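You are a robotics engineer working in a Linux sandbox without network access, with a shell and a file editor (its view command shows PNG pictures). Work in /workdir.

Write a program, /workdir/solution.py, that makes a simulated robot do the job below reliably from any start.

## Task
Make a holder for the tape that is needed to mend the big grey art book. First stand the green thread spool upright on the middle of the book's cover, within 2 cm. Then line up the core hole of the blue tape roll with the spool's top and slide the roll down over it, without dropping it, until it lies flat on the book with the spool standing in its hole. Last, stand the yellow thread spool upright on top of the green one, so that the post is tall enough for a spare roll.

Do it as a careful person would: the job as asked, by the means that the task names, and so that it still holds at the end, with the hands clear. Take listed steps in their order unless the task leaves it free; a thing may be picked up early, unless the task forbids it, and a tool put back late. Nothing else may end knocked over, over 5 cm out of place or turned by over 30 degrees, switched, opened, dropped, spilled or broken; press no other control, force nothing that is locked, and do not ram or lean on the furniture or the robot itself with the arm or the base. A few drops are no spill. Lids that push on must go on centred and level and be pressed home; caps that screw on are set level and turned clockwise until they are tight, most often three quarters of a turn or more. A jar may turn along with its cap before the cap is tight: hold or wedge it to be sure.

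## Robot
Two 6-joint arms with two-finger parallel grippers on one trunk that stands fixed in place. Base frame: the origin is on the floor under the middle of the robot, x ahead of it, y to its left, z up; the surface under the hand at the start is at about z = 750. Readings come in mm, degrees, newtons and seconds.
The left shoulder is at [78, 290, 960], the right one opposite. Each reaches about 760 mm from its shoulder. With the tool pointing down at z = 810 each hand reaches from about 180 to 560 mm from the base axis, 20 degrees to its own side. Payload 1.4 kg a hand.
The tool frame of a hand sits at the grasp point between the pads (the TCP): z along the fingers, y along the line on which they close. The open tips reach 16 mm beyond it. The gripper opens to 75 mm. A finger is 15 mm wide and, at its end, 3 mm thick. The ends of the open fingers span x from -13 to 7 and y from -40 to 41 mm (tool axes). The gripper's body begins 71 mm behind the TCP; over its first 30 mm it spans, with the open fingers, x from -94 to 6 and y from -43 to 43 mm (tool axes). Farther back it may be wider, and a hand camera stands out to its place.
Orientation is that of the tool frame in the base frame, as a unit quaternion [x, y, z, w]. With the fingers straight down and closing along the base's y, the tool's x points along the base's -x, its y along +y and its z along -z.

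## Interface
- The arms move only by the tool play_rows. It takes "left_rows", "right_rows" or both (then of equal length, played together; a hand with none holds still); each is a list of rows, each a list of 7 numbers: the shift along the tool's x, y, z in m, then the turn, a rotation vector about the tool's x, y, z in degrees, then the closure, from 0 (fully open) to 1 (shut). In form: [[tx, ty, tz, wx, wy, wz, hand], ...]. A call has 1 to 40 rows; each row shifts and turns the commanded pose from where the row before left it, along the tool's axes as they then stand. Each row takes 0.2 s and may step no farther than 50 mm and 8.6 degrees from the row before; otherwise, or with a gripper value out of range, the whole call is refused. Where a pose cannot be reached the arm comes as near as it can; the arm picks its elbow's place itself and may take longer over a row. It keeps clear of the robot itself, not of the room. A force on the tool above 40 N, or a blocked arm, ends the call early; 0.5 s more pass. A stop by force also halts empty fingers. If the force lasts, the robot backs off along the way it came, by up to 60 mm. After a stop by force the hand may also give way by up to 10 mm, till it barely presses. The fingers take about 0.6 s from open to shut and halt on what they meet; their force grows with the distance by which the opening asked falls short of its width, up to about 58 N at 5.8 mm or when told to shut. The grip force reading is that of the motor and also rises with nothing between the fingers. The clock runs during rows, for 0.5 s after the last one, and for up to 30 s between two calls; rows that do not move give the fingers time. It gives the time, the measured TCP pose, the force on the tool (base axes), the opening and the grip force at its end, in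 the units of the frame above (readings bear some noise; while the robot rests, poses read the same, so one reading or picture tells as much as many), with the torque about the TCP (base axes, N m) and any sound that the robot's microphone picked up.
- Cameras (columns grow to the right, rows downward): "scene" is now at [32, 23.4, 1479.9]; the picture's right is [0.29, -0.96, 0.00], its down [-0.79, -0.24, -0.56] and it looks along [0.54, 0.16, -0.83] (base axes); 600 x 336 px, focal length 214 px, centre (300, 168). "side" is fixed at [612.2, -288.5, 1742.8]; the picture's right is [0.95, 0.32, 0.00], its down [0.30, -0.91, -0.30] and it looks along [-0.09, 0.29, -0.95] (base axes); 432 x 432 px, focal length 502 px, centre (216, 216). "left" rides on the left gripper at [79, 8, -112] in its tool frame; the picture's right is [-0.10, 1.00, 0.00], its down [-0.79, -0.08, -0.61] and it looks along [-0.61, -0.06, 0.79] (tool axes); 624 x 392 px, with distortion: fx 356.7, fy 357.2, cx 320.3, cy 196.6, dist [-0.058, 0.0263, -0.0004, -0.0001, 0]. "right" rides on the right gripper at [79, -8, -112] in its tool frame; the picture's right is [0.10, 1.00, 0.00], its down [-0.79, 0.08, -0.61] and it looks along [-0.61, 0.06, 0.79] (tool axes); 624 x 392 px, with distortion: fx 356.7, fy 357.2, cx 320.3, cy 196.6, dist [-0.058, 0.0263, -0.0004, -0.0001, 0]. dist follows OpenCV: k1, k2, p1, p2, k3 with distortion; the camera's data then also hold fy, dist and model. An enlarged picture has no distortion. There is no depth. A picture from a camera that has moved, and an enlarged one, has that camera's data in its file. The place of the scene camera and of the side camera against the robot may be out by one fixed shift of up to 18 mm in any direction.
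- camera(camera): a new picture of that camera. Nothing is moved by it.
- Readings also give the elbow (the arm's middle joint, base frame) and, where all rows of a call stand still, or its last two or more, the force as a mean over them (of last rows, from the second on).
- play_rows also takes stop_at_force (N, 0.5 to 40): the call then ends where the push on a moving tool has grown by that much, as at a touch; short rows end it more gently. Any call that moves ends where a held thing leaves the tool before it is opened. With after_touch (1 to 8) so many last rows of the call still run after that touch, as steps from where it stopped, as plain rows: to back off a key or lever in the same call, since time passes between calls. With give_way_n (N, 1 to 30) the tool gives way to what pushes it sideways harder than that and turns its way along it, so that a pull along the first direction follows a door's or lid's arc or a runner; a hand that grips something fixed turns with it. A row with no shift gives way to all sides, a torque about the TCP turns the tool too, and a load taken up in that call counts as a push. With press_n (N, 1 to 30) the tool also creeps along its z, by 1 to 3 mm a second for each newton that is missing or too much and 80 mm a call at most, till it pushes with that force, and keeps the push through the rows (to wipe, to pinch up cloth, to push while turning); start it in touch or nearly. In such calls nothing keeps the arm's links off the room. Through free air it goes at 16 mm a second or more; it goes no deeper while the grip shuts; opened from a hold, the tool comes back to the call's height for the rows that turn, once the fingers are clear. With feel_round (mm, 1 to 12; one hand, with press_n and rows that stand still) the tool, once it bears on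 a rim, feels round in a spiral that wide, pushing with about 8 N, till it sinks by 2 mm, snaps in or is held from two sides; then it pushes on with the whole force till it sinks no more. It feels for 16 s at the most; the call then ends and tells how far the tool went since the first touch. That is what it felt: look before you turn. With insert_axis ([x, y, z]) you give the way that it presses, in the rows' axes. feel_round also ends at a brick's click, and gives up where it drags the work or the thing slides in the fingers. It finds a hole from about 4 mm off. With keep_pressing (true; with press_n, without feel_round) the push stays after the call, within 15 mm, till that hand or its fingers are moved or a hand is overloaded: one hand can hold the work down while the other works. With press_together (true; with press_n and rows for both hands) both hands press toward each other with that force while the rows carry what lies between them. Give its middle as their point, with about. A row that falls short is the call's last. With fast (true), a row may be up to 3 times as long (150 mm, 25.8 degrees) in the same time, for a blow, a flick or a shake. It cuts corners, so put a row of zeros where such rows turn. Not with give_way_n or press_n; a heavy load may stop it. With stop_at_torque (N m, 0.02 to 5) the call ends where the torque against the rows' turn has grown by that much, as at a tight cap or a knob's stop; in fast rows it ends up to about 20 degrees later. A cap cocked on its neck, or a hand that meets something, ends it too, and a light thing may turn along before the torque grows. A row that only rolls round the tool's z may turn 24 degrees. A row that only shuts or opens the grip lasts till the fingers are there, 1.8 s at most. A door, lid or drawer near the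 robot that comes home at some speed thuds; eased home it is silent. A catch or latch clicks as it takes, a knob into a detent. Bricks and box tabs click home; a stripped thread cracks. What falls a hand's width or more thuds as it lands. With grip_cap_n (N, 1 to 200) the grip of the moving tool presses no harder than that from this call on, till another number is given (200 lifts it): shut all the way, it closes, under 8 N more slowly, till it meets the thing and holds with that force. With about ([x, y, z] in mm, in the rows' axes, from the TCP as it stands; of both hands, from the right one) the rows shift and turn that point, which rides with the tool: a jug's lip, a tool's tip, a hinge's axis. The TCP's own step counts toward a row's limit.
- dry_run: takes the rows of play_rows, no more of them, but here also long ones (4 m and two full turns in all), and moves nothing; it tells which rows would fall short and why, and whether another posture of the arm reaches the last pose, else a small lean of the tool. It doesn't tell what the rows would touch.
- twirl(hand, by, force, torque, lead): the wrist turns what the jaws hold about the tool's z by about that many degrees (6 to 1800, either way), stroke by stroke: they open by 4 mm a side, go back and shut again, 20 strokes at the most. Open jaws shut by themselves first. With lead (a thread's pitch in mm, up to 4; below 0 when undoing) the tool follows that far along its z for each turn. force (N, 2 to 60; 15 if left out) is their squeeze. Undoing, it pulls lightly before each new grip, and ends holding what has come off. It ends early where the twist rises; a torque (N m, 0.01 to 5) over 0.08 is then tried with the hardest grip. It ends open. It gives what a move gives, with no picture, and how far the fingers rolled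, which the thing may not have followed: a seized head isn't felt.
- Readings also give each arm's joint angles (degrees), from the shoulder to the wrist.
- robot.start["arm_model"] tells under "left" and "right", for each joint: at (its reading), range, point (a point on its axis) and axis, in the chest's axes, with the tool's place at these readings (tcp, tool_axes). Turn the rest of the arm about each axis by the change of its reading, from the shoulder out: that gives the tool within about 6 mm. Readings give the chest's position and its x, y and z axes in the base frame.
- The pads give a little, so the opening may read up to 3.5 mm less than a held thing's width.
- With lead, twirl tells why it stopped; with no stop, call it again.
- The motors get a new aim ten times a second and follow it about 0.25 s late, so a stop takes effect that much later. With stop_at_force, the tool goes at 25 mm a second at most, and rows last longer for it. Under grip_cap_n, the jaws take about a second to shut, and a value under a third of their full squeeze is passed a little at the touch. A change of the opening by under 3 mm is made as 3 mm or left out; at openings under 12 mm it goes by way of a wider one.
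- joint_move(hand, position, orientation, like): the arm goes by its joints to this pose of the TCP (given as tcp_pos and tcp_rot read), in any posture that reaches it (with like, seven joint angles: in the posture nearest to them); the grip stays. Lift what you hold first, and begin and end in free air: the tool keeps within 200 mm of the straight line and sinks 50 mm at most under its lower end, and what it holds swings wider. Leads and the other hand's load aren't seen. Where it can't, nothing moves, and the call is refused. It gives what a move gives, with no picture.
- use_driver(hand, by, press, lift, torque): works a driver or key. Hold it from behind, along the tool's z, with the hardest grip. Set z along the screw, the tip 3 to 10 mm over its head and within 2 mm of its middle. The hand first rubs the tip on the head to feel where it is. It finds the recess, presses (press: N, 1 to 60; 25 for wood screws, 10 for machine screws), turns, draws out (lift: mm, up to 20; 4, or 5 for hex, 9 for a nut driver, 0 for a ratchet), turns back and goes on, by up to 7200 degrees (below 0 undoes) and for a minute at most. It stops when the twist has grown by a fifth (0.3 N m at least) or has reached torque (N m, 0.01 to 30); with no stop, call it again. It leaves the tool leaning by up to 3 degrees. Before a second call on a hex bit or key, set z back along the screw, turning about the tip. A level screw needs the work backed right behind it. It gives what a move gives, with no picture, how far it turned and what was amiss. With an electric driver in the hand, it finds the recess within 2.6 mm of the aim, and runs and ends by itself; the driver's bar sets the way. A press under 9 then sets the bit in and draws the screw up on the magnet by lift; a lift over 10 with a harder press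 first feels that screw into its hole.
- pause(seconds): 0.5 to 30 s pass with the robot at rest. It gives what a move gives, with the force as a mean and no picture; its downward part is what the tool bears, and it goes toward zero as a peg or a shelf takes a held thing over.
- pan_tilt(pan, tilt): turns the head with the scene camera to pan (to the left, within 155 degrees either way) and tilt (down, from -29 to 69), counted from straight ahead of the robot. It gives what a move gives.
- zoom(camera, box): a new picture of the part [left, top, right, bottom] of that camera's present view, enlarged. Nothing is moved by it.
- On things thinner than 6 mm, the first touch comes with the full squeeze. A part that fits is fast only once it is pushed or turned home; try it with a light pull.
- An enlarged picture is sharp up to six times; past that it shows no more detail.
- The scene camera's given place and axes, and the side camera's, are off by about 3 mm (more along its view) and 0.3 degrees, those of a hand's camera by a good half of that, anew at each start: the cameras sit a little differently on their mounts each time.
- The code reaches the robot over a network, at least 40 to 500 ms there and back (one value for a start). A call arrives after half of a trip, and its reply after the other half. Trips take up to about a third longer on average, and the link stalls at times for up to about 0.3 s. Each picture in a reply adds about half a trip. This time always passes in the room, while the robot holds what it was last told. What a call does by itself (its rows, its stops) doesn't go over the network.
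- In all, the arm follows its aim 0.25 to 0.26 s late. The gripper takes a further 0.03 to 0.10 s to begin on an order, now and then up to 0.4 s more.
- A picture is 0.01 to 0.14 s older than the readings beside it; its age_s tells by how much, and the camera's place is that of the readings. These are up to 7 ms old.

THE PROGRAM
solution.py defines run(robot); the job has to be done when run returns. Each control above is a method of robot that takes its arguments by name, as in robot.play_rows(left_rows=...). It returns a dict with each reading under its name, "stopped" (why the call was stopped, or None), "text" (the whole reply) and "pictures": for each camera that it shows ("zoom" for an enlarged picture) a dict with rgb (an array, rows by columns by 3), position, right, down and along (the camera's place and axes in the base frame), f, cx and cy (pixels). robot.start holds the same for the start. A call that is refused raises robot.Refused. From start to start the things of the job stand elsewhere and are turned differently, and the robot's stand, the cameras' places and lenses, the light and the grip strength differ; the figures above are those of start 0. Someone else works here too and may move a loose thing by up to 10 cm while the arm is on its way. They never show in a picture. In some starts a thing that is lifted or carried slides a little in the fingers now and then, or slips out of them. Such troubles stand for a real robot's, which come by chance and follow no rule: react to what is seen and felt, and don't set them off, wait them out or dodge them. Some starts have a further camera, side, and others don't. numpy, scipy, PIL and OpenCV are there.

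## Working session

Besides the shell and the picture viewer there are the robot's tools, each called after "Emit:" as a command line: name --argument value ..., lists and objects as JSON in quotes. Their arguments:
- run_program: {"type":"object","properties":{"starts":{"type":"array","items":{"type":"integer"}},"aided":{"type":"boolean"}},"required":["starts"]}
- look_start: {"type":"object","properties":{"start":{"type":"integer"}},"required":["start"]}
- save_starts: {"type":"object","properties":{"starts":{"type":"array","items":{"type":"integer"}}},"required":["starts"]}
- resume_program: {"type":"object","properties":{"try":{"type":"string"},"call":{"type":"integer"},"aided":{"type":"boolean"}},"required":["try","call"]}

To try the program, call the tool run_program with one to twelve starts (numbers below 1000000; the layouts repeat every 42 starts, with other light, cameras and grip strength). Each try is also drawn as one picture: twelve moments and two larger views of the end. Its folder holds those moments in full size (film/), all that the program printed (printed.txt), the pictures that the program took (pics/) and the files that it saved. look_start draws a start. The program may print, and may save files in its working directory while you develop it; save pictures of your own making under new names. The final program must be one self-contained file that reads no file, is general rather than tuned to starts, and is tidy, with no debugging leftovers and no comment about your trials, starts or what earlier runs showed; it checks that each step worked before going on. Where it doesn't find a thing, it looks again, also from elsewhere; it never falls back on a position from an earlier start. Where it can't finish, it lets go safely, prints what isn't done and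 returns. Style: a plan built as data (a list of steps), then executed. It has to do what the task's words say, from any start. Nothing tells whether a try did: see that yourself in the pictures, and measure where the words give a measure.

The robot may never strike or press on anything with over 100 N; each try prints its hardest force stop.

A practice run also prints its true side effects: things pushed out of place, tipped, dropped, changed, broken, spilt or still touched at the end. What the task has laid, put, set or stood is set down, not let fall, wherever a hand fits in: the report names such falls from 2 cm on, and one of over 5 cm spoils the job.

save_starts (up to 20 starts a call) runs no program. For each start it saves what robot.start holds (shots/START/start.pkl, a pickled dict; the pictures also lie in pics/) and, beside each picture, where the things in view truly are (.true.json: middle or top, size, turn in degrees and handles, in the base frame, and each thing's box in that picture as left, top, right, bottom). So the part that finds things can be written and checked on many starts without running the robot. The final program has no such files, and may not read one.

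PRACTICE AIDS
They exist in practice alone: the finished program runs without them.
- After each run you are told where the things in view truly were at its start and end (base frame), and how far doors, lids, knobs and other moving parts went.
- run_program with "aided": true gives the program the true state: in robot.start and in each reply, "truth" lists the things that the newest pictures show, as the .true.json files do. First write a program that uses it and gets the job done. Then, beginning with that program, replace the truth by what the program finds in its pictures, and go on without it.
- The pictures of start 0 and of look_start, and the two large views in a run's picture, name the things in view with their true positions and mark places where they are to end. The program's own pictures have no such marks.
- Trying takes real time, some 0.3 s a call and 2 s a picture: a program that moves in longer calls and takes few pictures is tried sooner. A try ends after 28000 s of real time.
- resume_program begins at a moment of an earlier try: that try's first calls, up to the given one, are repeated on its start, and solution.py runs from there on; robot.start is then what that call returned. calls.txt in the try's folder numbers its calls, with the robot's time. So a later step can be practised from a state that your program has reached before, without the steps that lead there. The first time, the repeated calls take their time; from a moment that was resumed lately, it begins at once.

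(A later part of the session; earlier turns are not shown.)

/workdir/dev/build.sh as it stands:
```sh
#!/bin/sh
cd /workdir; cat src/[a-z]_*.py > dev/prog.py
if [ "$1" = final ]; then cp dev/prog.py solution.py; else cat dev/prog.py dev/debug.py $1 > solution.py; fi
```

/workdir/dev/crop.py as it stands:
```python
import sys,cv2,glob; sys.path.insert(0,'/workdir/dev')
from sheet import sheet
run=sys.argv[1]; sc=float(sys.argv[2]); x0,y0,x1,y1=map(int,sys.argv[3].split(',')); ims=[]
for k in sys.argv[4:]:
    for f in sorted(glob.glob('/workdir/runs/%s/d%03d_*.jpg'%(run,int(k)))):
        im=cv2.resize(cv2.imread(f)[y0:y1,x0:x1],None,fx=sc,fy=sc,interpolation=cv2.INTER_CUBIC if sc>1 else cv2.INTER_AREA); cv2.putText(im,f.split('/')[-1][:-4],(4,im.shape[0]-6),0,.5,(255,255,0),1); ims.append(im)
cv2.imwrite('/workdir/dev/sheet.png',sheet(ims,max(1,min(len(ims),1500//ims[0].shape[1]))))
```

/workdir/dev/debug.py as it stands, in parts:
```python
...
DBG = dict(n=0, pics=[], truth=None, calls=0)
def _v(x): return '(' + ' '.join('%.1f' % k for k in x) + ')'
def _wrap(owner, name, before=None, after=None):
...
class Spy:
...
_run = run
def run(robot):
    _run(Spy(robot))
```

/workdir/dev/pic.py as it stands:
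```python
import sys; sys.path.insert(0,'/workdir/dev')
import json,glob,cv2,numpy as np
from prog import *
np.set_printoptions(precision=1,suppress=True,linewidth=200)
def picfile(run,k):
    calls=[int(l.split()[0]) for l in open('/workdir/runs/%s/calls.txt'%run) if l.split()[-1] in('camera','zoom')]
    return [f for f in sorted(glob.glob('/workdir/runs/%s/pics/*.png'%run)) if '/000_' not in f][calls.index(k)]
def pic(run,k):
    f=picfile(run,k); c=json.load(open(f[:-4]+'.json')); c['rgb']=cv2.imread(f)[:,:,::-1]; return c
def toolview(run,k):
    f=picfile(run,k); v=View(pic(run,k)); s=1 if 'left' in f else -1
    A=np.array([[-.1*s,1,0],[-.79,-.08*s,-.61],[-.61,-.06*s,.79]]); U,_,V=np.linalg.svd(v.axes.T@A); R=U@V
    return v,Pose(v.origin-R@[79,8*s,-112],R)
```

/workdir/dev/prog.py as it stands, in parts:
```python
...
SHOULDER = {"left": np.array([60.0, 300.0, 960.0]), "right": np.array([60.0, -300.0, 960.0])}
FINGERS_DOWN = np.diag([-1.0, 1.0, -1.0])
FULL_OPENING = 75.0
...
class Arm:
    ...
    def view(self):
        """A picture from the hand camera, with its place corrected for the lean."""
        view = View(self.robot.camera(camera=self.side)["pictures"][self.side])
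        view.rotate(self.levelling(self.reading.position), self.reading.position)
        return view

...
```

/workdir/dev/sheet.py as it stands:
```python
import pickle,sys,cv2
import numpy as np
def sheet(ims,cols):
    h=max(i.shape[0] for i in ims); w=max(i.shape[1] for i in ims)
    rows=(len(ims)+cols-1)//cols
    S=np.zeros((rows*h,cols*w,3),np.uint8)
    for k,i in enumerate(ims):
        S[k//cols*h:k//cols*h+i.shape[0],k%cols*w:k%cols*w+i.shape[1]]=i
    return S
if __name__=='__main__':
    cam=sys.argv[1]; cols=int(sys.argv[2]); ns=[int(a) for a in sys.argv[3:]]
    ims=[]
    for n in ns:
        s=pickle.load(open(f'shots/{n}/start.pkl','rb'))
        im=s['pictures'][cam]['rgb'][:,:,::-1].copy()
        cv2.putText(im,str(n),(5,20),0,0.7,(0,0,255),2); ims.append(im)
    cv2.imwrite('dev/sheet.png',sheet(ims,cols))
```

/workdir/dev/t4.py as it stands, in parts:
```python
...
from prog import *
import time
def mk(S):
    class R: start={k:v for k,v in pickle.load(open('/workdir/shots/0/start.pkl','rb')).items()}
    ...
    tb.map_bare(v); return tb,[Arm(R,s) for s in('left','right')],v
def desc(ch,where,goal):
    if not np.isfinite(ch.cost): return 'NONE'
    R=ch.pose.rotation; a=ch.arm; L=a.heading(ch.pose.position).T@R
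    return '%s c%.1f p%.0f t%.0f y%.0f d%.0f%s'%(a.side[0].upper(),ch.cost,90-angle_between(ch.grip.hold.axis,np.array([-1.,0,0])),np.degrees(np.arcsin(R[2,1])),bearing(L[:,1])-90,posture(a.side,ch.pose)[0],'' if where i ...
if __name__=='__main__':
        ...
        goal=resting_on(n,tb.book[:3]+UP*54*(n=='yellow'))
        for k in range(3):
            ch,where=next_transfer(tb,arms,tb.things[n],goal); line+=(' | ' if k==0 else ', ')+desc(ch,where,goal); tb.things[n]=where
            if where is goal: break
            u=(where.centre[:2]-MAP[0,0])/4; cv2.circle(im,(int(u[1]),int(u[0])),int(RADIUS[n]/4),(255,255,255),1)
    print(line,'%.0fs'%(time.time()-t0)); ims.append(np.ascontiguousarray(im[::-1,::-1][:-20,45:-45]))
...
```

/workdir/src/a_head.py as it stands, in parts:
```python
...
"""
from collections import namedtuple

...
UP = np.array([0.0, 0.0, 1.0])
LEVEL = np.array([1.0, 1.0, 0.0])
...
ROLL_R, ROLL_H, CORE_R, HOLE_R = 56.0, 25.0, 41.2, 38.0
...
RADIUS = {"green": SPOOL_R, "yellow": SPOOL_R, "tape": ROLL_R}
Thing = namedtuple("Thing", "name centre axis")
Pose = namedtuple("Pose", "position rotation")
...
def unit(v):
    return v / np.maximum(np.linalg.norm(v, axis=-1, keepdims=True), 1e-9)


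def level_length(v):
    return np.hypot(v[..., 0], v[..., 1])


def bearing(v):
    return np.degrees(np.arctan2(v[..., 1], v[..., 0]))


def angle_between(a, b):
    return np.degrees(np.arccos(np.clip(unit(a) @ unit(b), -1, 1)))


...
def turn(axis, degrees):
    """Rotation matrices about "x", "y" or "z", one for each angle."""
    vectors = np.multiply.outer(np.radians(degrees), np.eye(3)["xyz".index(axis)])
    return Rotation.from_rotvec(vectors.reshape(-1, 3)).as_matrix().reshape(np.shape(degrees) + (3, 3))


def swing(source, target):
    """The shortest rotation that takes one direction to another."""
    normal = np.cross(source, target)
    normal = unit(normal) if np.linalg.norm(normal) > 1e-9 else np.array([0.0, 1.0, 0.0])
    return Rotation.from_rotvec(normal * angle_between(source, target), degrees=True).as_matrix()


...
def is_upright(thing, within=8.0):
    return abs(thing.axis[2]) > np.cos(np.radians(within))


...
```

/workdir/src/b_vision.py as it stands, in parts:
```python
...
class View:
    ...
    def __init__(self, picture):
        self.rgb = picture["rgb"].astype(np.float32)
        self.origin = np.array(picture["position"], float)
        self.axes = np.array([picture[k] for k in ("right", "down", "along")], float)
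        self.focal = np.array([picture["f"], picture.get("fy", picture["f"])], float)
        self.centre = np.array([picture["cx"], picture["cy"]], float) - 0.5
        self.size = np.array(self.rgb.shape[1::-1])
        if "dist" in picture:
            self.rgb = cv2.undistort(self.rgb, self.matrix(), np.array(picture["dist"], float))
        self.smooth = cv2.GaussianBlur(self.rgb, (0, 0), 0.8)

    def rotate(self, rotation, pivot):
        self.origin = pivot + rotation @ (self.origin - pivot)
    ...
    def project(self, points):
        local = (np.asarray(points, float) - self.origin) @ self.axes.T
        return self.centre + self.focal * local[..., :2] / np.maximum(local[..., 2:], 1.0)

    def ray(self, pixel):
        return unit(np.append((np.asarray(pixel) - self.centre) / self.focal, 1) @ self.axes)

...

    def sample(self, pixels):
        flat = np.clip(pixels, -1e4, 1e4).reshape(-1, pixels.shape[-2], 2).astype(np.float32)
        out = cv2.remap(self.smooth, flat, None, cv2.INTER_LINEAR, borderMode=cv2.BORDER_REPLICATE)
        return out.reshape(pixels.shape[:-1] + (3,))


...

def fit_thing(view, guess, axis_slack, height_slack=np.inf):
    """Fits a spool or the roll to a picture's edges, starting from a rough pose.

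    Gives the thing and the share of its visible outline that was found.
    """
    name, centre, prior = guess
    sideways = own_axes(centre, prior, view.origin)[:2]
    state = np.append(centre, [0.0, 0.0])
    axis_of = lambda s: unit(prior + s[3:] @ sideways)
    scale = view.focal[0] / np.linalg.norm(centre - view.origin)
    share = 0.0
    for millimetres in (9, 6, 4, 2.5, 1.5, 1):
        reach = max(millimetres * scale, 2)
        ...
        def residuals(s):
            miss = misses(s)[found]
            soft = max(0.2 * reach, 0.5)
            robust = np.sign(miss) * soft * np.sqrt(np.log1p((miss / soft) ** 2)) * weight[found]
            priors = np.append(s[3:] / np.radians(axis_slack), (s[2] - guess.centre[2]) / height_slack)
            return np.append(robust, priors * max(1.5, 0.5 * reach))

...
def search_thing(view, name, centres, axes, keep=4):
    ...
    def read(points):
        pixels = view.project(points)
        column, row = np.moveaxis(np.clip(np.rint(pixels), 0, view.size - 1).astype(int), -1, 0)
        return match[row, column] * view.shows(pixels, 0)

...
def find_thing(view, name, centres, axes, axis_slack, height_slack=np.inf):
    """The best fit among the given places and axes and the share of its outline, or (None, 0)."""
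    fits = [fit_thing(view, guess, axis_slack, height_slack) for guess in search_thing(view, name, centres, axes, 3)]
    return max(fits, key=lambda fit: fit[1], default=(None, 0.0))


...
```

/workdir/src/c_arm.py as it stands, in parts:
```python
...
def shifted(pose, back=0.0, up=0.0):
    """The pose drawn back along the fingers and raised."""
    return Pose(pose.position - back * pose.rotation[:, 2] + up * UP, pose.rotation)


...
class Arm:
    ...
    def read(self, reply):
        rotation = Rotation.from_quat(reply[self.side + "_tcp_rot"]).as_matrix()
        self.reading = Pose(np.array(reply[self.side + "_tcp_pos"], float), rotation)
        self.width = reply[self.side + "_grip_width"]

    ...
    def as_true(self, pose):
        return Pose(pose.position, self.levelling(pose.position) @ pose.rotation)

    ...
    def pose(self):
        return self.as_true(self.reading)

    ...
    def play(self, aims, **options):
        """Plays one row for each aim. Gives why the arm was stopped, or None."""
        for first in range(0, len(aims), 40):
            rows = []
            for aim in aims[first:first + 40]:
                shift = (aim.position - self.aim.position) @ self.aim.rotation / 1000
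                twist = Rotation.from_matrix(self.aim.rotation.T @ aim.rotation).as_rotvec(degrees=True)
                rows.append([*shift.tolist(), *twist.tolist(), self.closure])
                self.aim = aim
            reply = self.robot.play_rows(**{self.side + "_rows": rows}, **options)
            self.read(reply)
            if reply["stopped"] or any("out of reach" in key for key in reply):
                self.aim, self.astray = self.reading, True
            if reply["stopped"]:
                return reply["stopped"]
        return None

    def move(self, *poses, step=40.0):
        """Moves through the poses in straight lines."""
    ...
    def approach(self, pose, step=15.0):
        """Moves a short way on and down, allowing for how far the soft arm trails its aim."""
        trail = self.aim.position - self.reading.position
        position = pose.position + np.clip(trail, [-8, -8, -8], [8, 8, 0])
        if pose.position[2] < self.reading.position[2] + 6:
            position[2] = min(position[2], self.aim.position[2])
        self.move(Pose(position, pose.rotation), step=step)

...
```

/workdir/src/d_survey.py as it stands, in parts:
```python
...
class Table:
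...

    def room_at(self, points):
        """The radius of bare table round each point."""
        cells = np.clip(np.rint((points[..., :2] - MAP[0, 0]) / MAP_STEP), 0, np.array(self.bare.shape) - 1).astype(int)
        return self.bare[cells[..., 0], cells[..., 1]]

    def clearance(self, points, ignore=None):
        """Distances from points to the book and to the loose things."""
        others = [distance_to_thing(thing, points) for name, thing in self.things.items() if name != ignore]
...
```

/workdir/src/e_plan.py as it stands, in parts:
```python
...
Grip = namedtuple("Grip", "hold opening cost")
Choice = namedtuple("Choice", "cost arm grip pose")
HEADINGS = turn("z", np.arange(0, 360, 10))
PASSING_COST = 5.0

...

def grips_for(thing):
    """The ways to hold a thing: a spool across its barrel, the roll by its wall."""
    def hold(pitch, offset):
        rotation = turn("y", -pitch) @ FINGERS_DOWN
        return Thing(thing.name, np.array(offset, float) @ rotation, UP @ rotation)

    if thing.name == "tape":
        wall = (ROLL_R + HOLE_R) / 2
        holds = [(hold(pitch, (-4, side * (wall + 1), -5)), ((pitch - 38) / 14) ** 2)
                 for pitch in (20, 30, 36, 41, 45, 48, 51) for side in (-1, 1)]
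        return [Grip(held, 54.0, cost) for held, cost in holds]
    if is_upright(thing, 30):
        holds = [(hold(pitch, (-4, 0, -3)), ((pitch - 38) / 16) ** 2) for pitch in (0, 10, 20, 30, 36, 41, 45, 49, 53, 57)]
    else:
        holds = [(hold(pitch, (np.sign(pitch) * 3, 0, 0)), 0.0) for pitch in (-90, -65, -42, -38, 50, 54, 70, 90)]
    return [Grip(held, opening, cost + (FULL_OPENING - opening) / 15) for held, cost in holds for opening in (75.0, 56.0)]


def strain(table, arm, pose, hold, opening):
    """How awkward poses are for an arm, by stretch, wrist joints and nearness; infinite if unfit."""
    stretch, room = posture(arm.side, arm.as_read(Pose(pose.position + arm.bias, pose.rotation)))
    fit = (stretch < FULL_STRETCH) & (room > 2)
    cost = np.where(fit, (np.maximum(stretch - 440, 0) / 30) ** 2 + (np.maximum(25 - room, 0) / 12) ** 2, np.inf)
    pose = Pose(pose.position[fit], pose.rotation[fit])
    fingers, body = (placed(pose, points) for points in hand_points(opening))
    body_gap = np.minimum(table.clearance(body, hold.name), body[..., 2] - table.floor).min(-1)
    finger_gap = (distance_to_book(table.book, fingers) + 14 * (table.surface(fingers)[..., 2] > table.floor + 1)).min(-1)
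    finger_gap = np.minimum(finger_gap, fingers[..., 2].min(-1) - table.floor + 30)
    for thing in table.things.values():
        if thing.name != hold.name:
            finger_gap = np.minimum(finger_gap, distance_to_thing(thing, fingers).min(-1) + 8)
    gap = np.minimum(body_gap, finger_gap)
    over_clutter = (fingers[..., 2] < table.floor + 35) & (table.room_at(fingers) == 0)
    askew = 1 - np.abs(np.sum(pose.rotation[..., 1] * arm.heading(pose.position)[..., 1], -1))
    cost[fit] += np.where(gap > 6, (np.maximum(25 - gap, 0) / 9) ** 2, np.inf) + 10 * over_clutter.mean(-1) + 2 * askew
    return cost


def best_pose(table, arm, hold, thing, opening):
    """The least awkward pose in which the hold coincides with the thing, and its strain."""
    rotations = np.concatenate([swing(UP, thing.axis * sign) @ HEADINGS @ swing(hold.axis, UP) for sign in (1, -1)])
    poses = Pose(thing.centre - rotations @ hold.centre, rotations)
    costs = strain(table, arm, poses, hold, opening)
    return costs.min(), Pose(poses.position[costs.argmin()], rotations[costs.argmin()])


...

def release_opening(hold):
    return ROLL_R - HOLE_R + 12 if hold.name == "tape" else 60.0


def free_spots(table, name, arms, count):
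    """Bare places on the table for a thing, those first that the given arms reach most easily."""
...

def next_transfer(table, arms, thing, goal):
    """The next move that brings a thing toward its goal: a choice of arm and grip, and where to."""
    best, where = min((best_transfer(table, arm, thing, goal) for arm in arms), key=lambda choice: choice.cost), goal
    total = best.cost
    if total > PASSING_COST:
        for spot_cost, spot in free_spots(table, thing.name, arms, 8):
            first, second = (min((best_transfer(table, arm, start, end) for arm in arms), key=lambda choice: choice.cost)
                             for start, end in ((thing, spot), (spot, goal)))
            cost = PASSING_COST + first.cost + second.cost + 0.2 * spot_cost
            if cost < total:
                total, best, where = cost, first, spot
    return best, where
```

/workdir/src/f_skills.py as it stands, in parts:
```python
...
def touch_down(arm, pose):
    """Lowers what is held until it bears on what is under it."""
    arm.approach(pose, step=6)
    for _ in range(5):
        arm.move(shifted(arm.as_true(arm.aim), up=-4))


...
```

```bash
cd /workdir; python3 - <<'EOF'
s=open('src/c_arm.py').read()
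s=s.replace('''            if reply["stopped"] or any("out of reach" in key for key in reply):
                self.aim, self.astray = self.reading, True
            if reply["stopped"]:
                return reply["stopped"]
''','''            self.astray |= any("out of reach" in key for key in reply)
            if reply["stopped"]:
                self.aim, self.astray = self.reading, True
                return reply["stopped"]
''')
open('src/c_arm.py','w').write(s)
s=open('src/f_skills.py').read()
s=s.replace('''    arm.approach(pose, step=6)
    for _ in range(5):
        arm.move(shifted(arm.as_true(arm.aim), up=-4))
''','''    arm.approach(shifted(pose, up=4), step=6)
    stalls = 0
    for _ in range(10):
        before = arm.reading.position[2]
        arm.move(shifted(arm.as_true(arm.aim), up=-3))
        stalls = stalls + 1 if before - arm.reading.position[2] < 1 else 0
        if stalls >= 2 and before < pose.position[2] + 10:
            break
''')
open('src/f_skills.py','w').write(s)
EOF
dev/build.sh
```

```text
(no output)
```

Emit:
run_program --starts '[30]'

```text
start 30: the program ran to its end; ended at 124 s after 91 calls; force stops 0; side effects: masking tape is still touched; picture: runs/014_start30/film.png
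truly, at the start (base frame, mm): thread spool middle [518.0, -79.0, 777.0], turned 106.0 degrees; art book middle [645.0, 197.0, 768.0], turned -93.0 degrees; masking tape middle [663.0, -165.0, 762.0], turned -22.0 degrees; thread spool middle [483.0, -247.0, 777.0], turned 117.0 degrees
truly, at the end (base frame, mm): thread spool middle [651.0, 197.0, 813.0], turned 136.0 degrees; art book middle [645.0, 197.0, 768.0], turned -93.0 degrees; masking tape middle [557.0, 180.0, 864.0], turned 66.0 degrees; thread spool middle [483.0, -247.0, 777.0], turned 117.0 degrees; blank watercolour board middle [665.0, 405.0, 751.0], turned -90.0 degrees; watercolour pan middle [770.0, 375.0, 758.0], turned 180.0 degrees; watercolour pan middle [770.0, 435.0, 758.0], turned 180.0 degrees; wash brush middle [725.0, 515.0, 755.0], turned -178.0 degrees; flower study middle [932.0, 129.0, 969.0], turned -90.0 degrees; table easel drawer middle [938.0, 130.0, 776.0], slid to 0.0 (shut 0.0, open 150.0); table easel middle [975.0, 130.0, 971.0], turned -90.0 degrees
truly, parts that move: table easel drawer slides from 0 (shut) to 150 (open) mm: 0 at the start, 0 to 0 on the way, 0 at the end; paint dryer power switch turns from 0 (shut) to 50 (open) degrees: -0 at the start, -0 to -0 on the way, -0 at the end
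6) lag (0.8 3.1 5.6) d468 F (-13.5 1.6 3.3) w54.0/0 
  #61 see tape s0.85 moved (0.0 0.4 0.2) rel (-1.8 -48.0 -6.7) lean (-1.6 -1.6)
   #62 r n2 at (658.0 -122.1 767.0) lag (2.4 1.7 7.0) d468 F (-6.6 0.4 1.4) w19.2/53 
   #63 r n4 at (646.8 -124.7 782.6) lag (-9.1 2.5 -22.4) d471 F (-0.9 0.5 -3.2) w19.2/53 
  #64 held tape s0.78 rel (9.2 -46.3 -7.2) tilt (2.4 0.2) 
#64 PUT tape (472.0 -40.0 764.1) bias (5.1 -12.6 -4.9)
   #65 r n9 at (435.6 -23.8 785.2) lag (-7.3 1.4 -11.1) d324 F (5.8 0.7 -4.1) w19.2/53 
  #66 held tape s0.71 rel (8.3 -45.9 -8.7) tilt (2.1 -0.5) 
   #67 r n2 at (441.3 -20.6 777.4) lag (-8.6 2.4 -3.8) d330 F (-4.1 0.7 1.0) w19.2/53 
  touch, expected at (442.9 -20.6 767.2)
   #68 r n2 at (443.5 -19.9 767.9) lag (-7.5 2.4 -3.3) d330 F (-4.4 1.5 1.7) w19.2/53 
   #69 r n1 at (445.2 -18.9 767.2) lag (-5.5 2.2 -1.0) d330 F (-3.6 1.0 1.9) w19.0/54 
   #70 r n1 at (447.2 -17.7 766.3) lag (-3.2 2.0 1.1) d330 F (-6.1 0.8 3.5) w19.0/53 
   #71 r n2 at (447.1 -17.1 766.7) lag (-2.9 2.5 1.5) d330 F (-0.1 -0.0 -0.5) w44.1/0 
   #72 r n6 at (447.1 -17.8 836.9) lag (-3.3 1.9 -8.3) d342 F (1.3 0.9 -4.3) w44.1/0 
   #73 r n23 at (202.4 -518.2 999.5) lag (-0.2 3.0 -0.5) d378 F (-4.5 1.6 -3.2) w44.1/0 
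#78 SURVEY book (646.2 206.1 787.6 87.0) green (6.7 0.0 26.8) yellow (-162.4 -442.9 -9.2) tape (-168.0 -243.8 -24.1)
#78 TAKE tape left cost 2.4 pitch 45 yaw -6 d387
   #79 l n2 at (199.4 519.6 999.1) lag (-0.7 0.3 -0.9) d380 F (-1.8 -1.6 -2.2) w53.6/0 
   #80 l n20 at (460.4 37.4 930.5) lag (-5.3 2.8 0.5) d379 F (-5.3 1.5 1.4) w53.6/0 
   #81 l n5 at (464.3 32.8 851.5) lag (0.5 1.1 5.6) d348 F (0.3 -0.1 2.3) w53.6/0 
  #82 see tape s0.99 moved (-5.3 -2.0 -1.5) rel (54.8 -58.3 -98.0) lean (-4.1 -3.1)
   #83 l n4 at (489.4 7.1 804.0) lag (-4.1 1.7 1.3) d380 F (-6.1 1.2 1.4) w53.6/0 
  #84 see tape s1.00 moved (0.4 -0.0 1.1) rel (20.8 -50.5 -49.4) lean (-4.1 -3.0)
   #85 l n4 at (513.6 -13.8 759.5) lag (-1.8 1.1 1.3) d406 F (-5.2 0.4 2.2) w53.6/0 
  #86 see tape s0.84 moved (0.8 0.3 0.5) rel (-9.9 -46.6 -4.5) lean (-4.1 -3.1)
   #87 l n2 at (514.8 -15.4 760.5) lag (0.1 0.5 2.3) d406 F (-3.7 0.1 2.0) w19.2/53 
   #88 l n4 at (507.3 -10.5 786.8) lag (-8.9 0.3 -16.4) d409 F (4.7 -0.1 -5.7) w19.2/53 
  #89 held tape s0.77 rel (-3.3 -46.8 -5.0) tilt (1.1 -0.1) 
#89 PUT tape (652.9 206.1 800.1) bias (0.8 -8.8 -8.5)
   #90 l n10 at (547.5 226.0 861.5) lag (-7.7 -2.7 -14.1) d385 F (5.6 -1.0 -2.0) w19.2/53 
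  #91 see green s0.00 None
the green spool is not where it was
```

```bash
cd /workdir; python3 - <<'EOF'
s=open('dev/debug.py').read()
s=s.replace("def _v(x)","_log = []\n_print = print\ndef print(*a):\n    _log.append(' '.join(map(str, a)))\ndef _v(x)")
s=s.replace("    _run(Spy(robot))","""    try:
        _run(Spy(robot))
    except Exception:
        print(traceback.format_exc()); _print('CRASH', traceback.format_exc()[-300:])
    finally:
        open('dbg.txt', 'w').write('\\n'.join(_log) + '\\n'); _print(_log[-1][:150])""")
open('dev/debug.py','w').write(s)
EOF
python3 dev/crop.py 014_start30 0.8 0,0,624,392 86 89 91; sed -n '/TAKE green left/,/SURVEY/p' runs/014_start30/printed.txt | cut -c1-120 | tail -18
```

```text
  #34 see green s0.90 moved (-1.3 -0.4 0.0) rel (-8.0 -1.7 -5.7) lean (-4.5 -2.2)
   #35 l n2 at (603.3 -72.6 774.6) lag (2.1 -1.8 7.6) d480 F (1.7 -0.8 0.6) w31.5/53 
   #36 l n4 at (597.9 -67.8 796.5) lag (-5.0 -0.9 -15.5) d482 F (-0.1 -0.4 -3.2) w31.5/53 
  #37 held green s0.95 rel (-7.5 -1.5 -4.6) tilt (5.9 -0.6) 
#37 PUT green (646.2 206.1 814.6) bias (5.1 -9.6 -8.5)
   #38 l n12 at (656.3 196.7 833.6) lag (-1.9 -1.3 -8.4) d423 F (8.1 -0.7 -1.6) w31.5/53 
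   #39 l n1 at (656.3 197.1 833.3) lag (-2.0 -0.9 -8.1) d423 F (3.9 0.4 -1.0) w31.5/53 
  #40 held green s1.00 rel (-7.3 -1.9 -5.1) tilt (1.7 -0.3) 
   #41 l n2 at (662.3 195.7 835.5) lag (1.8 -1.8 10.0) d422 F (-2.3 0.9 3.1) w31.5/53 
  touch, expected at (658.8 197.2 811.5)
   #42 l n4 at (657.3 197.1 812.9) lag (0.3 -2.2 5.4) d417 F (-4.9 -0.3 2.1) w31.5/53 
   #43 l n1 at (657.7 197.1 809.1) lag (0.7 -2.1 4.6) d416 F (0.9 -0.3 2.4) w31.5/52 
   #44 l n1 at (658.4 196.8 808.2) lag (1.5 -2.3 6.7) d416 F (-0.8 0.8 2.2) w31.5/53 
   #45 l n1 at (660.2 196.8 808.3) lag (3.2 -2.0 9.8) d416 F (-1.5 0.0 2.2) w31.5/53 
   #46 l n2 at (660.2 197.1 808.2) lag (3.2 -1.7 9.7) d416 F (-2.3 -0.2 2.3) w59.7/0 
   #47 l n6 at (654.6 198.2 865.9) lag (-2.5 -1.5 -12.6) d426 F (0.1 -0.5 -4.2) w59.7/0 
   #48 l n20 at (199.8 519.0 999.0) lag (-1.0 -0.4 -1.0) d380 F (-6.0 -0.5 -4.4) w59.7/0 
#53 SURVEY book (646.2 206.1 787.6 87.0) green (6.7 0.0 26.8) yellow (-162.4 -442.9 -9.2) tape (17.0 -361.2 -23.9)
```

View /workdir/dev/sheet.png

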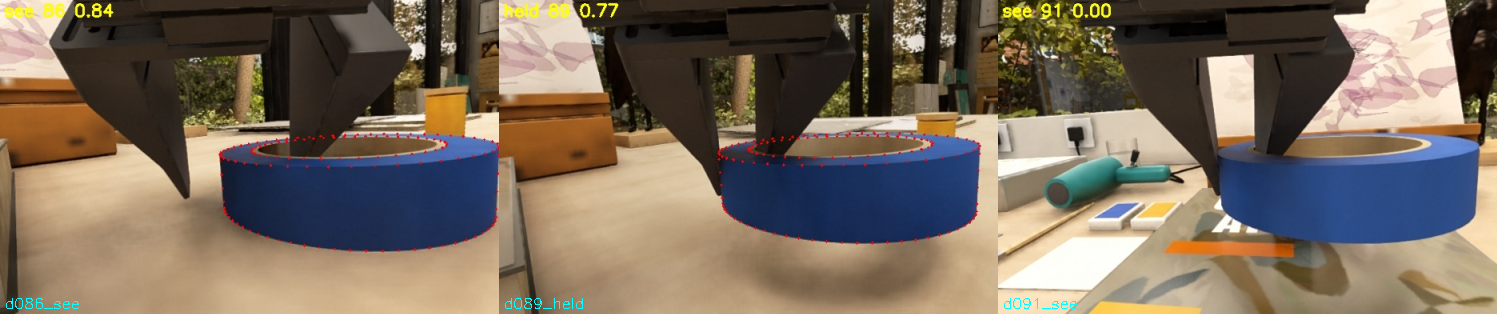

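```bash
cd /workdir; python3 - <<'EOF'
s=open('src/b_vision.py').read()
s=s.replace('''        self.smooth = cv2.GaussianBlur(self.rgb, (0, 0), 0.8)
''','''        self.smooth = cv2.GaussianBlur(self.rgb, (0, 0), 0.8)
        self.hidden = np.zeros(self.rgb.shape[:2], np.uint8)
''')
a=s.index('    def ray(self'); b=s.index('    def sample(')
s=s[:a]+'''    def hide(self, points):
        """Leaves out of later fits whatever lies behind the body that the points span."""
        hull = cv2.convexHull(np.rint(self.project(points)).astype(np.int32))
        cv2.fillConvexPoly(self.hidden, hull, 1)
        cv2.polylines(self.hidden, [hull], True, 1, 7)

    def cells(self, pixels):
        column, row = np.moveaxis(np.clip(np.rint(pixels), 0, self.size - 1).astype(int), -1, 0)
        return row, column

    def shows(self, pixels, border=2):
        inside = np.all((pixels >= border) & (pixels <= self.size - 1 - border), -1)
        return inside & (self.hidden[self.cells(pixels)] == 0)

'''+s[b:]
s=s.replace('''        column, row = np.moveaxis(np.clip(np.rint(pixels), 0, view.size - 1).astype(int), -1, 0)
        return match[row, column] * view.shows(pixels, 0)''','''        return match[view.cells(pixels)] * view.shows(pixels, 0)''')
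s=s.replace('''def fit_thing(view, guess, axis_slack, height_slack=np.inf):
    """Fits a spool or the roll to a picture's edges, starting from a rough pose.

    Gives the thing and the share of its visible outline that was found.
''','''def fit_thing(view, guess, axis_slack, slack=np.inf):
    """Fits a spool or the roll to a picture's edges, starting from a rough pose.

    The slacks tell how far the axis and the middle (by x, y, z) may be from the guess.
    Gives the thing and the share of its visible outline that was found.
''').replace("(s[2] - guess.centre[2]) / height_slack)","(s[:3] - guess.centre) / slack)")
s=s.replace("axis_slack, height_slack=np.inf):\n    \"\"\"The best fit","axis_slack, height_slack=np.inf):\n    \"\"\"The best fit").replace("fits = [fit_thing(view, guess, axis_slack, height_slack) for","slack = np.array([np.inf, np.inf, height_slack])\n    fits = [fit_thing(view, guess, axis_slack, slack) for")
open('src/b_vision.py','w').write(s)

s=open('src/e_plan.py').read()
s=s.replace('''Choice = namedtuple("Choice", "cost arm grip pose")''','''Move = namedtuple("Move", "cost arm grip pose target")
NO_MOVE = Move(np.inf, None, None, None, None)''').replace("PASSING_COST = 5.0","EXTRA_MOVE = 4.0")
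a=s.index('def grips_for'); b=s.index('def strain')
s=s[:a]+'''def grip_at(name, pitch, offset, opening, cost, roll=0.0):
    """A grip on an upright thing whose middle is at offset from the TCP, the fingers leaning along x."""
    rotation = turn("y", -pitch) @ FINGERS_DOWN @ turn("z", roll)
    return Grip(Thing(name, np.array(offset, float) @ rotation, UP @ rotation), opening, cost)


def grips_for(thing):
    """The ways to hold a thing: a spool across its barrel, the roll by its wall."""
    if thing.name == "tape":
        wall = (ROLL_R + HOLE_R) / 2 + 1
        return [grip_at("tape", pitch, (-4, side * wall, -5), 54.0, ((pitch - 43) / 10) ** 2)
                for pitch in (25, 35, 41, 45, 48, 51) for side in (-1, 1)]
    if is_upright(thing, 30):
        ways = [(pitch, (-4, 0, -2), ((pitch - 40) / 14) ** 2) for pitch in (0, 10, 20, 30, 36, 41, 45, 49, 53, 56)]
    else:
        ways = [(pitch, (np.sign(pitch) * 3, 0, 0), 0.0) for pitch in (-90, -65, -42, -38, 50, 54, 70, 90)]
    return [grip_at(thing.name, pitch, offset, opening, cost + (FULL_OPENING - opening) / 15)
            for pitch, offset, cost in ways for opening in (FULL_OPENING, 56.0)]


def hooks():
    """The ways to hook the shut fingers over the near edge of the roll's hole."""
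    for pitch in (45, 50, 54, 58, 62, 66):
        for roll in (0, -30, 30, -50, 50):
            for depth in (13, 7):
                tip = turn("y", -pitch) @ FINGERS_DOWN @ turn("z", roll) @ [7, 0, 16]
                offset = tip + [HOLE_R - depth * np.tan(np.radians(pitch)) - 2, 0, depth - ROLL_H / 2]
                yield grip_at("tape", pitch, offset, 0.0, (pitch - 45) / 10 + abs(roll) / 30 + (13 - depth) / 2, roll)


'''+s[b:]
a=s.index('def best_pose'); b=s.index('def release_opening')
s=s[:a]+'''def poses_for(hold, thing):
    """All round a thing, the poses in which the hold coincides with it."""
    signs = [np.sign(thing.axis[2])] if is_upright(thing, 45) else [1, -1]
    rotations = np.concatenate([swing(UP, thing.axis * sign) @ HEADINGS @ swing(hold.axis * way, UP)
                                for sign in signs for way in (1, -1)])
    return Pose(thing.centre - rotations @ hold.centre, rotations)


def best_pose(table, arm, hold, thing, opening):
    """The least awkward pose in which the hold coincides with the thing, and its strain."""
    poses = poses_for(hold, thing)
    costs = strain(table, arm, poses, hold, opening)
    return costs.min(), Pose(poses.position[costs.argmin()], poses.rotation[costs.argmin()])


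def best_carry(table, arms, thing, target):
    """The arm, grip and taking pose with which a thing is best brought to a target in one go."""
    best = NO_MOVE
    for grip in sorted(grips_for(thing), key=lambda grip: grip.cost):
        for arm in arms:
            if grip.cost < best.cost:
                cost, pose = best_pose(table, arm, grip.hold, thing, grip.opening)
                if grip.cost + cost < best.cost:
                    cost += grip.cost + 1.5 * best_pose(table, arm, grip.hold, target, release_opening(grip.hold))[0]
                    best = Move(cost, arm, grip, pose, target) if cost < best.cost else best
    return best


def best_pull(table, arms, roll):
    """The best way to slide a far roll nearer along a free lane."""
    best = NO_MOVE
    for arm in arms:
        length = np.clip(level_length(roll.centre - SHOULDER[arm.side]) - 610, 60, 160)
        for grip in hooks():
            poses = poses_for(grip.hold, roll)
            lanes = -length * unit(poses.rotation[..., 2] * LEVEL)
            costs = grip.cost + strain(table, arm, poses, grip.hold, 0.0)
            for k in np.flatnonzero(costs < best.cost):
                along = np.linspace(0.2, 1, 5)[:, None] * lanes[k]
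                hand = Pose(poses.position[k] + along, np.tile(poses.rotation[k], (5, 1, 1)))
                cost = costs[k] + strain(table, arm, hand, grip.hold, 0.0).mean() / 2
                room = min(table.clearance(roll.centre + along, "tape").min(), table.room_at(roll.centre + lanes[k]) + 10)
                if cost < best.cost and room > ROLL_R + 8:
                    target = roll._replace(centre=roll.centre + lanes[k])
                    best = Move(cost, arm, grip, Pose(poses.position[k], poses.rotation[k]), target)
    return best


'''+s[b:]
a=s.index('def next_transfer')
s=s[:a]+'''def best_route(table, arms, thing, goal):
    """The first move of the best way to the goal, with the cost of the whole way.

    The way may lead over a free spot, where the other hand takes over, and may begin with a pull.
    """
    best = best_carry(table, arms, thing, goal)
    for spot_cost, spot in free_spots(table, thing.name, arms, 8):
        if EXTRA_MOVE + 0.2 * spot_cost < best.cost:
            first = best_carry(table, arms, thing, spot)
            cost = EXTRA_MOVE + 0.2 * spot_cost + first.cost
            if cost < best.cost:
                cost += best_carry(table, arms, spot, goal).cost
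                best = first._replace(cost=cost) if cost < best.cost else best
    far = min(level_length(thing.centre - shoulder) for shoulder in SHOULDER.values()) > 660
    if thing.name == "tape" and far and is_upright(thing):
        pull = best_pull(table, arms, thing)
        if pull.cost + EXTRA_MOVE < best.cost:
            cost = pull.cost + EXTRA_MOVE + best_route(table, arms, pull.target, goal).cost
            best = pull._replace(cost=min(cost, 60.0)) if cost <= best.cost else best
    return best


def move_aside(table, arms, name, keep_clear):
    """The best move that puts a thing on a free spot, away from some places."""
    best = NO_MOVE
    for spot_cost, spot in free_spots(table, name, arms, 16):
        nearness = max(130 - level_length(keep_clear - spot.centre).min(), 0) / 15
        if 0.3 * spot_cost + nearness ** 2 < best.cost:
            move = best_carry(table, arms, table.things[name], spot)
            cost = move.cost + 0.3 * spot_cost + nearness ** 2
            best = move._replace(cost=cost) if cost < best.cost else best
    return best


def next_move(table, arms, name, goal, movable):
    """The next move toward a thing's goal; first, if need be, one that clears a movable thing out of the way."""
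    thing = table.things[name]
    best = best_route(table, arms, thing, goal)
    for other in movable:
        if best.cost > 2 * EXTRA_MOVE and level_length(table.things[other].centre - thing.centre) < 330:
            free = best_route(table.without(other), arms, thing, goal)
            if free.cost + EXTRA_MOVE < best.cost:
                behind = free.pose.position - 150 * unit(free.pose.rotation[:, 2] * LEVEL)
                lane = np.linspace(thing.centre, free.target.centre, 5)
                aside = move_aside(table, arms, other, np.vstack([lane, lane + behind - thing.centre]))
                if free.cost + EXTRA_MOVE + 0.3 * aside.cost < best.cost:
                    return aside
    return best


'''
open('src/e_plan.py','w').write(s)

s=open('src/d_survey.py').read()
s=s.replace('''    def room_at(self''','''    def without(self, name):
        """The table as it would be with one thing gone."""
        table = copy.copy(self)
        table.things = {other: thing for other, thing in self.things.items() if other != name}
        return table

    def room_at(self''')
open('src/d_survey.py','w').write(s)
s=open('src/a_head.py').read()
s=s.replace("from collections","import copy\nfrom collections")
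open('src/a_head.py','w').write(s)

s=open('dev/t4.py').read()
s=s.replace("def desc(ch,where,goal):","def desc(ch,goal):\n    where=ch.target").replace("return '%s c%.1f p%.0f t%.0f y%.0f d%.0f%s'%(a.side[0].upper(),ch.cost,90-angle_between(ch.grip.hold.axis,np.array([-1.,0,0])),np.degrees(np.arcsin(R[2,1])),bearing(L[:,1])-90,","return '%s%s%s c%.0f p%.0f d%.0f%s'%(where.name[0],'H' if ch.grip.opening==0 else '',a.side[0].upper(),ch.cost,np.degrees(np.arccos(-R[2,2])),").replace("'>%d,%d'%tuple(where.centre[:2])","'>'")
s=s.replace("range(3):\n            ch,where=next_transfer(tb,arms,tb.things[n],goal); line+=(' | ' if k==0 else ', ')+desc(ch,where,goal); tb.things[n]=where","range(5):\n            ch=next_move(tb,arms,n,goal,list(HEIGHT_ORDER[HEIGHT_ORDER.index(n)+1:])); where=ch.target; line+=(' | ' if k==0 else ' ')+desc(ch,goal)\n            if where is None: break\n            tb.things[where.name]=where").replace("int(RADIUS[n]/4)","int(RADIUS[where.name]/4)").replace("import time","import time\nHEIGHT_ORDER=['green','tape','yellow']")
open('dev/t4.py','w').write(s)
EOF
dev/build.sh; cd dev; (python3 t4.py $(seq 42 62) > o1.txt; cp sheet.png s1.png) & python3 t4.py $(seq 63 83) > o2.txt; wait; cat o1.txt o2.txt | cut -d'|' -f3 | nl -v0 -w2 -s' '
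```

```text
 0  yR c1 p41 d343> tR c10 p45 d452> tL c3 p48 d470 
 1  NONE 
 2  tR c13 p48 d511> tL c2 p45 d334 
 3  NONE 
 4  tR c21 p52 d510> tL c5 p48 d487 
 5  tR c13 p48 d507> tL c2 p45 d349 
 6  tR c6 p48 d362 
 7  NONE 
 8  tR c4 p48 d460 
 9  NONE 
10  tR c3 p48 d453 
11  tR c17 p48 d472> tL c9 p51 d502 
12  tR c9 p48 d486> tL c2 p45 d305 
13  NONE 
14  tR c12 p48 d483> tL c3 p48 d374 
15  tR c15 p51 d506> tL c2 p45 d384 
16  tR c4 p48 d480 
17  tR c18 p48 d491> tL c10 p51 d344 
18  tR c2 p45 d269 
19  NONE 
20  NONE 
21  tR c20 p51 d505> tL c5 p48 d492 
22  tHL c19 p58 d507> tL c2 p45 d450 
23  NONE 
24  tR c7 p45 d453> tL c2 p45 d406 
25  NONE 
26  NONE 
27  yR c1 p41 d312> tR c15 p48 d494> tL c6 p51 d470 
28  tR c13 p48 d508> tL c2 p48 d363 
29  tL c9 p51 d507 
30  tR c7 p45 d460> tL c2 p45 d304 
31  NONE 
32  tR c13 p51 d506 
33  NONE 
34  NONE 
35  NONE 
36  NONE 
37  tR c7 p45 d246 
38  NONE 
39  NONE 
40  tL c4 p48 d483 
41  tR c8 p45 d449> tL c3 p48 d331 
```

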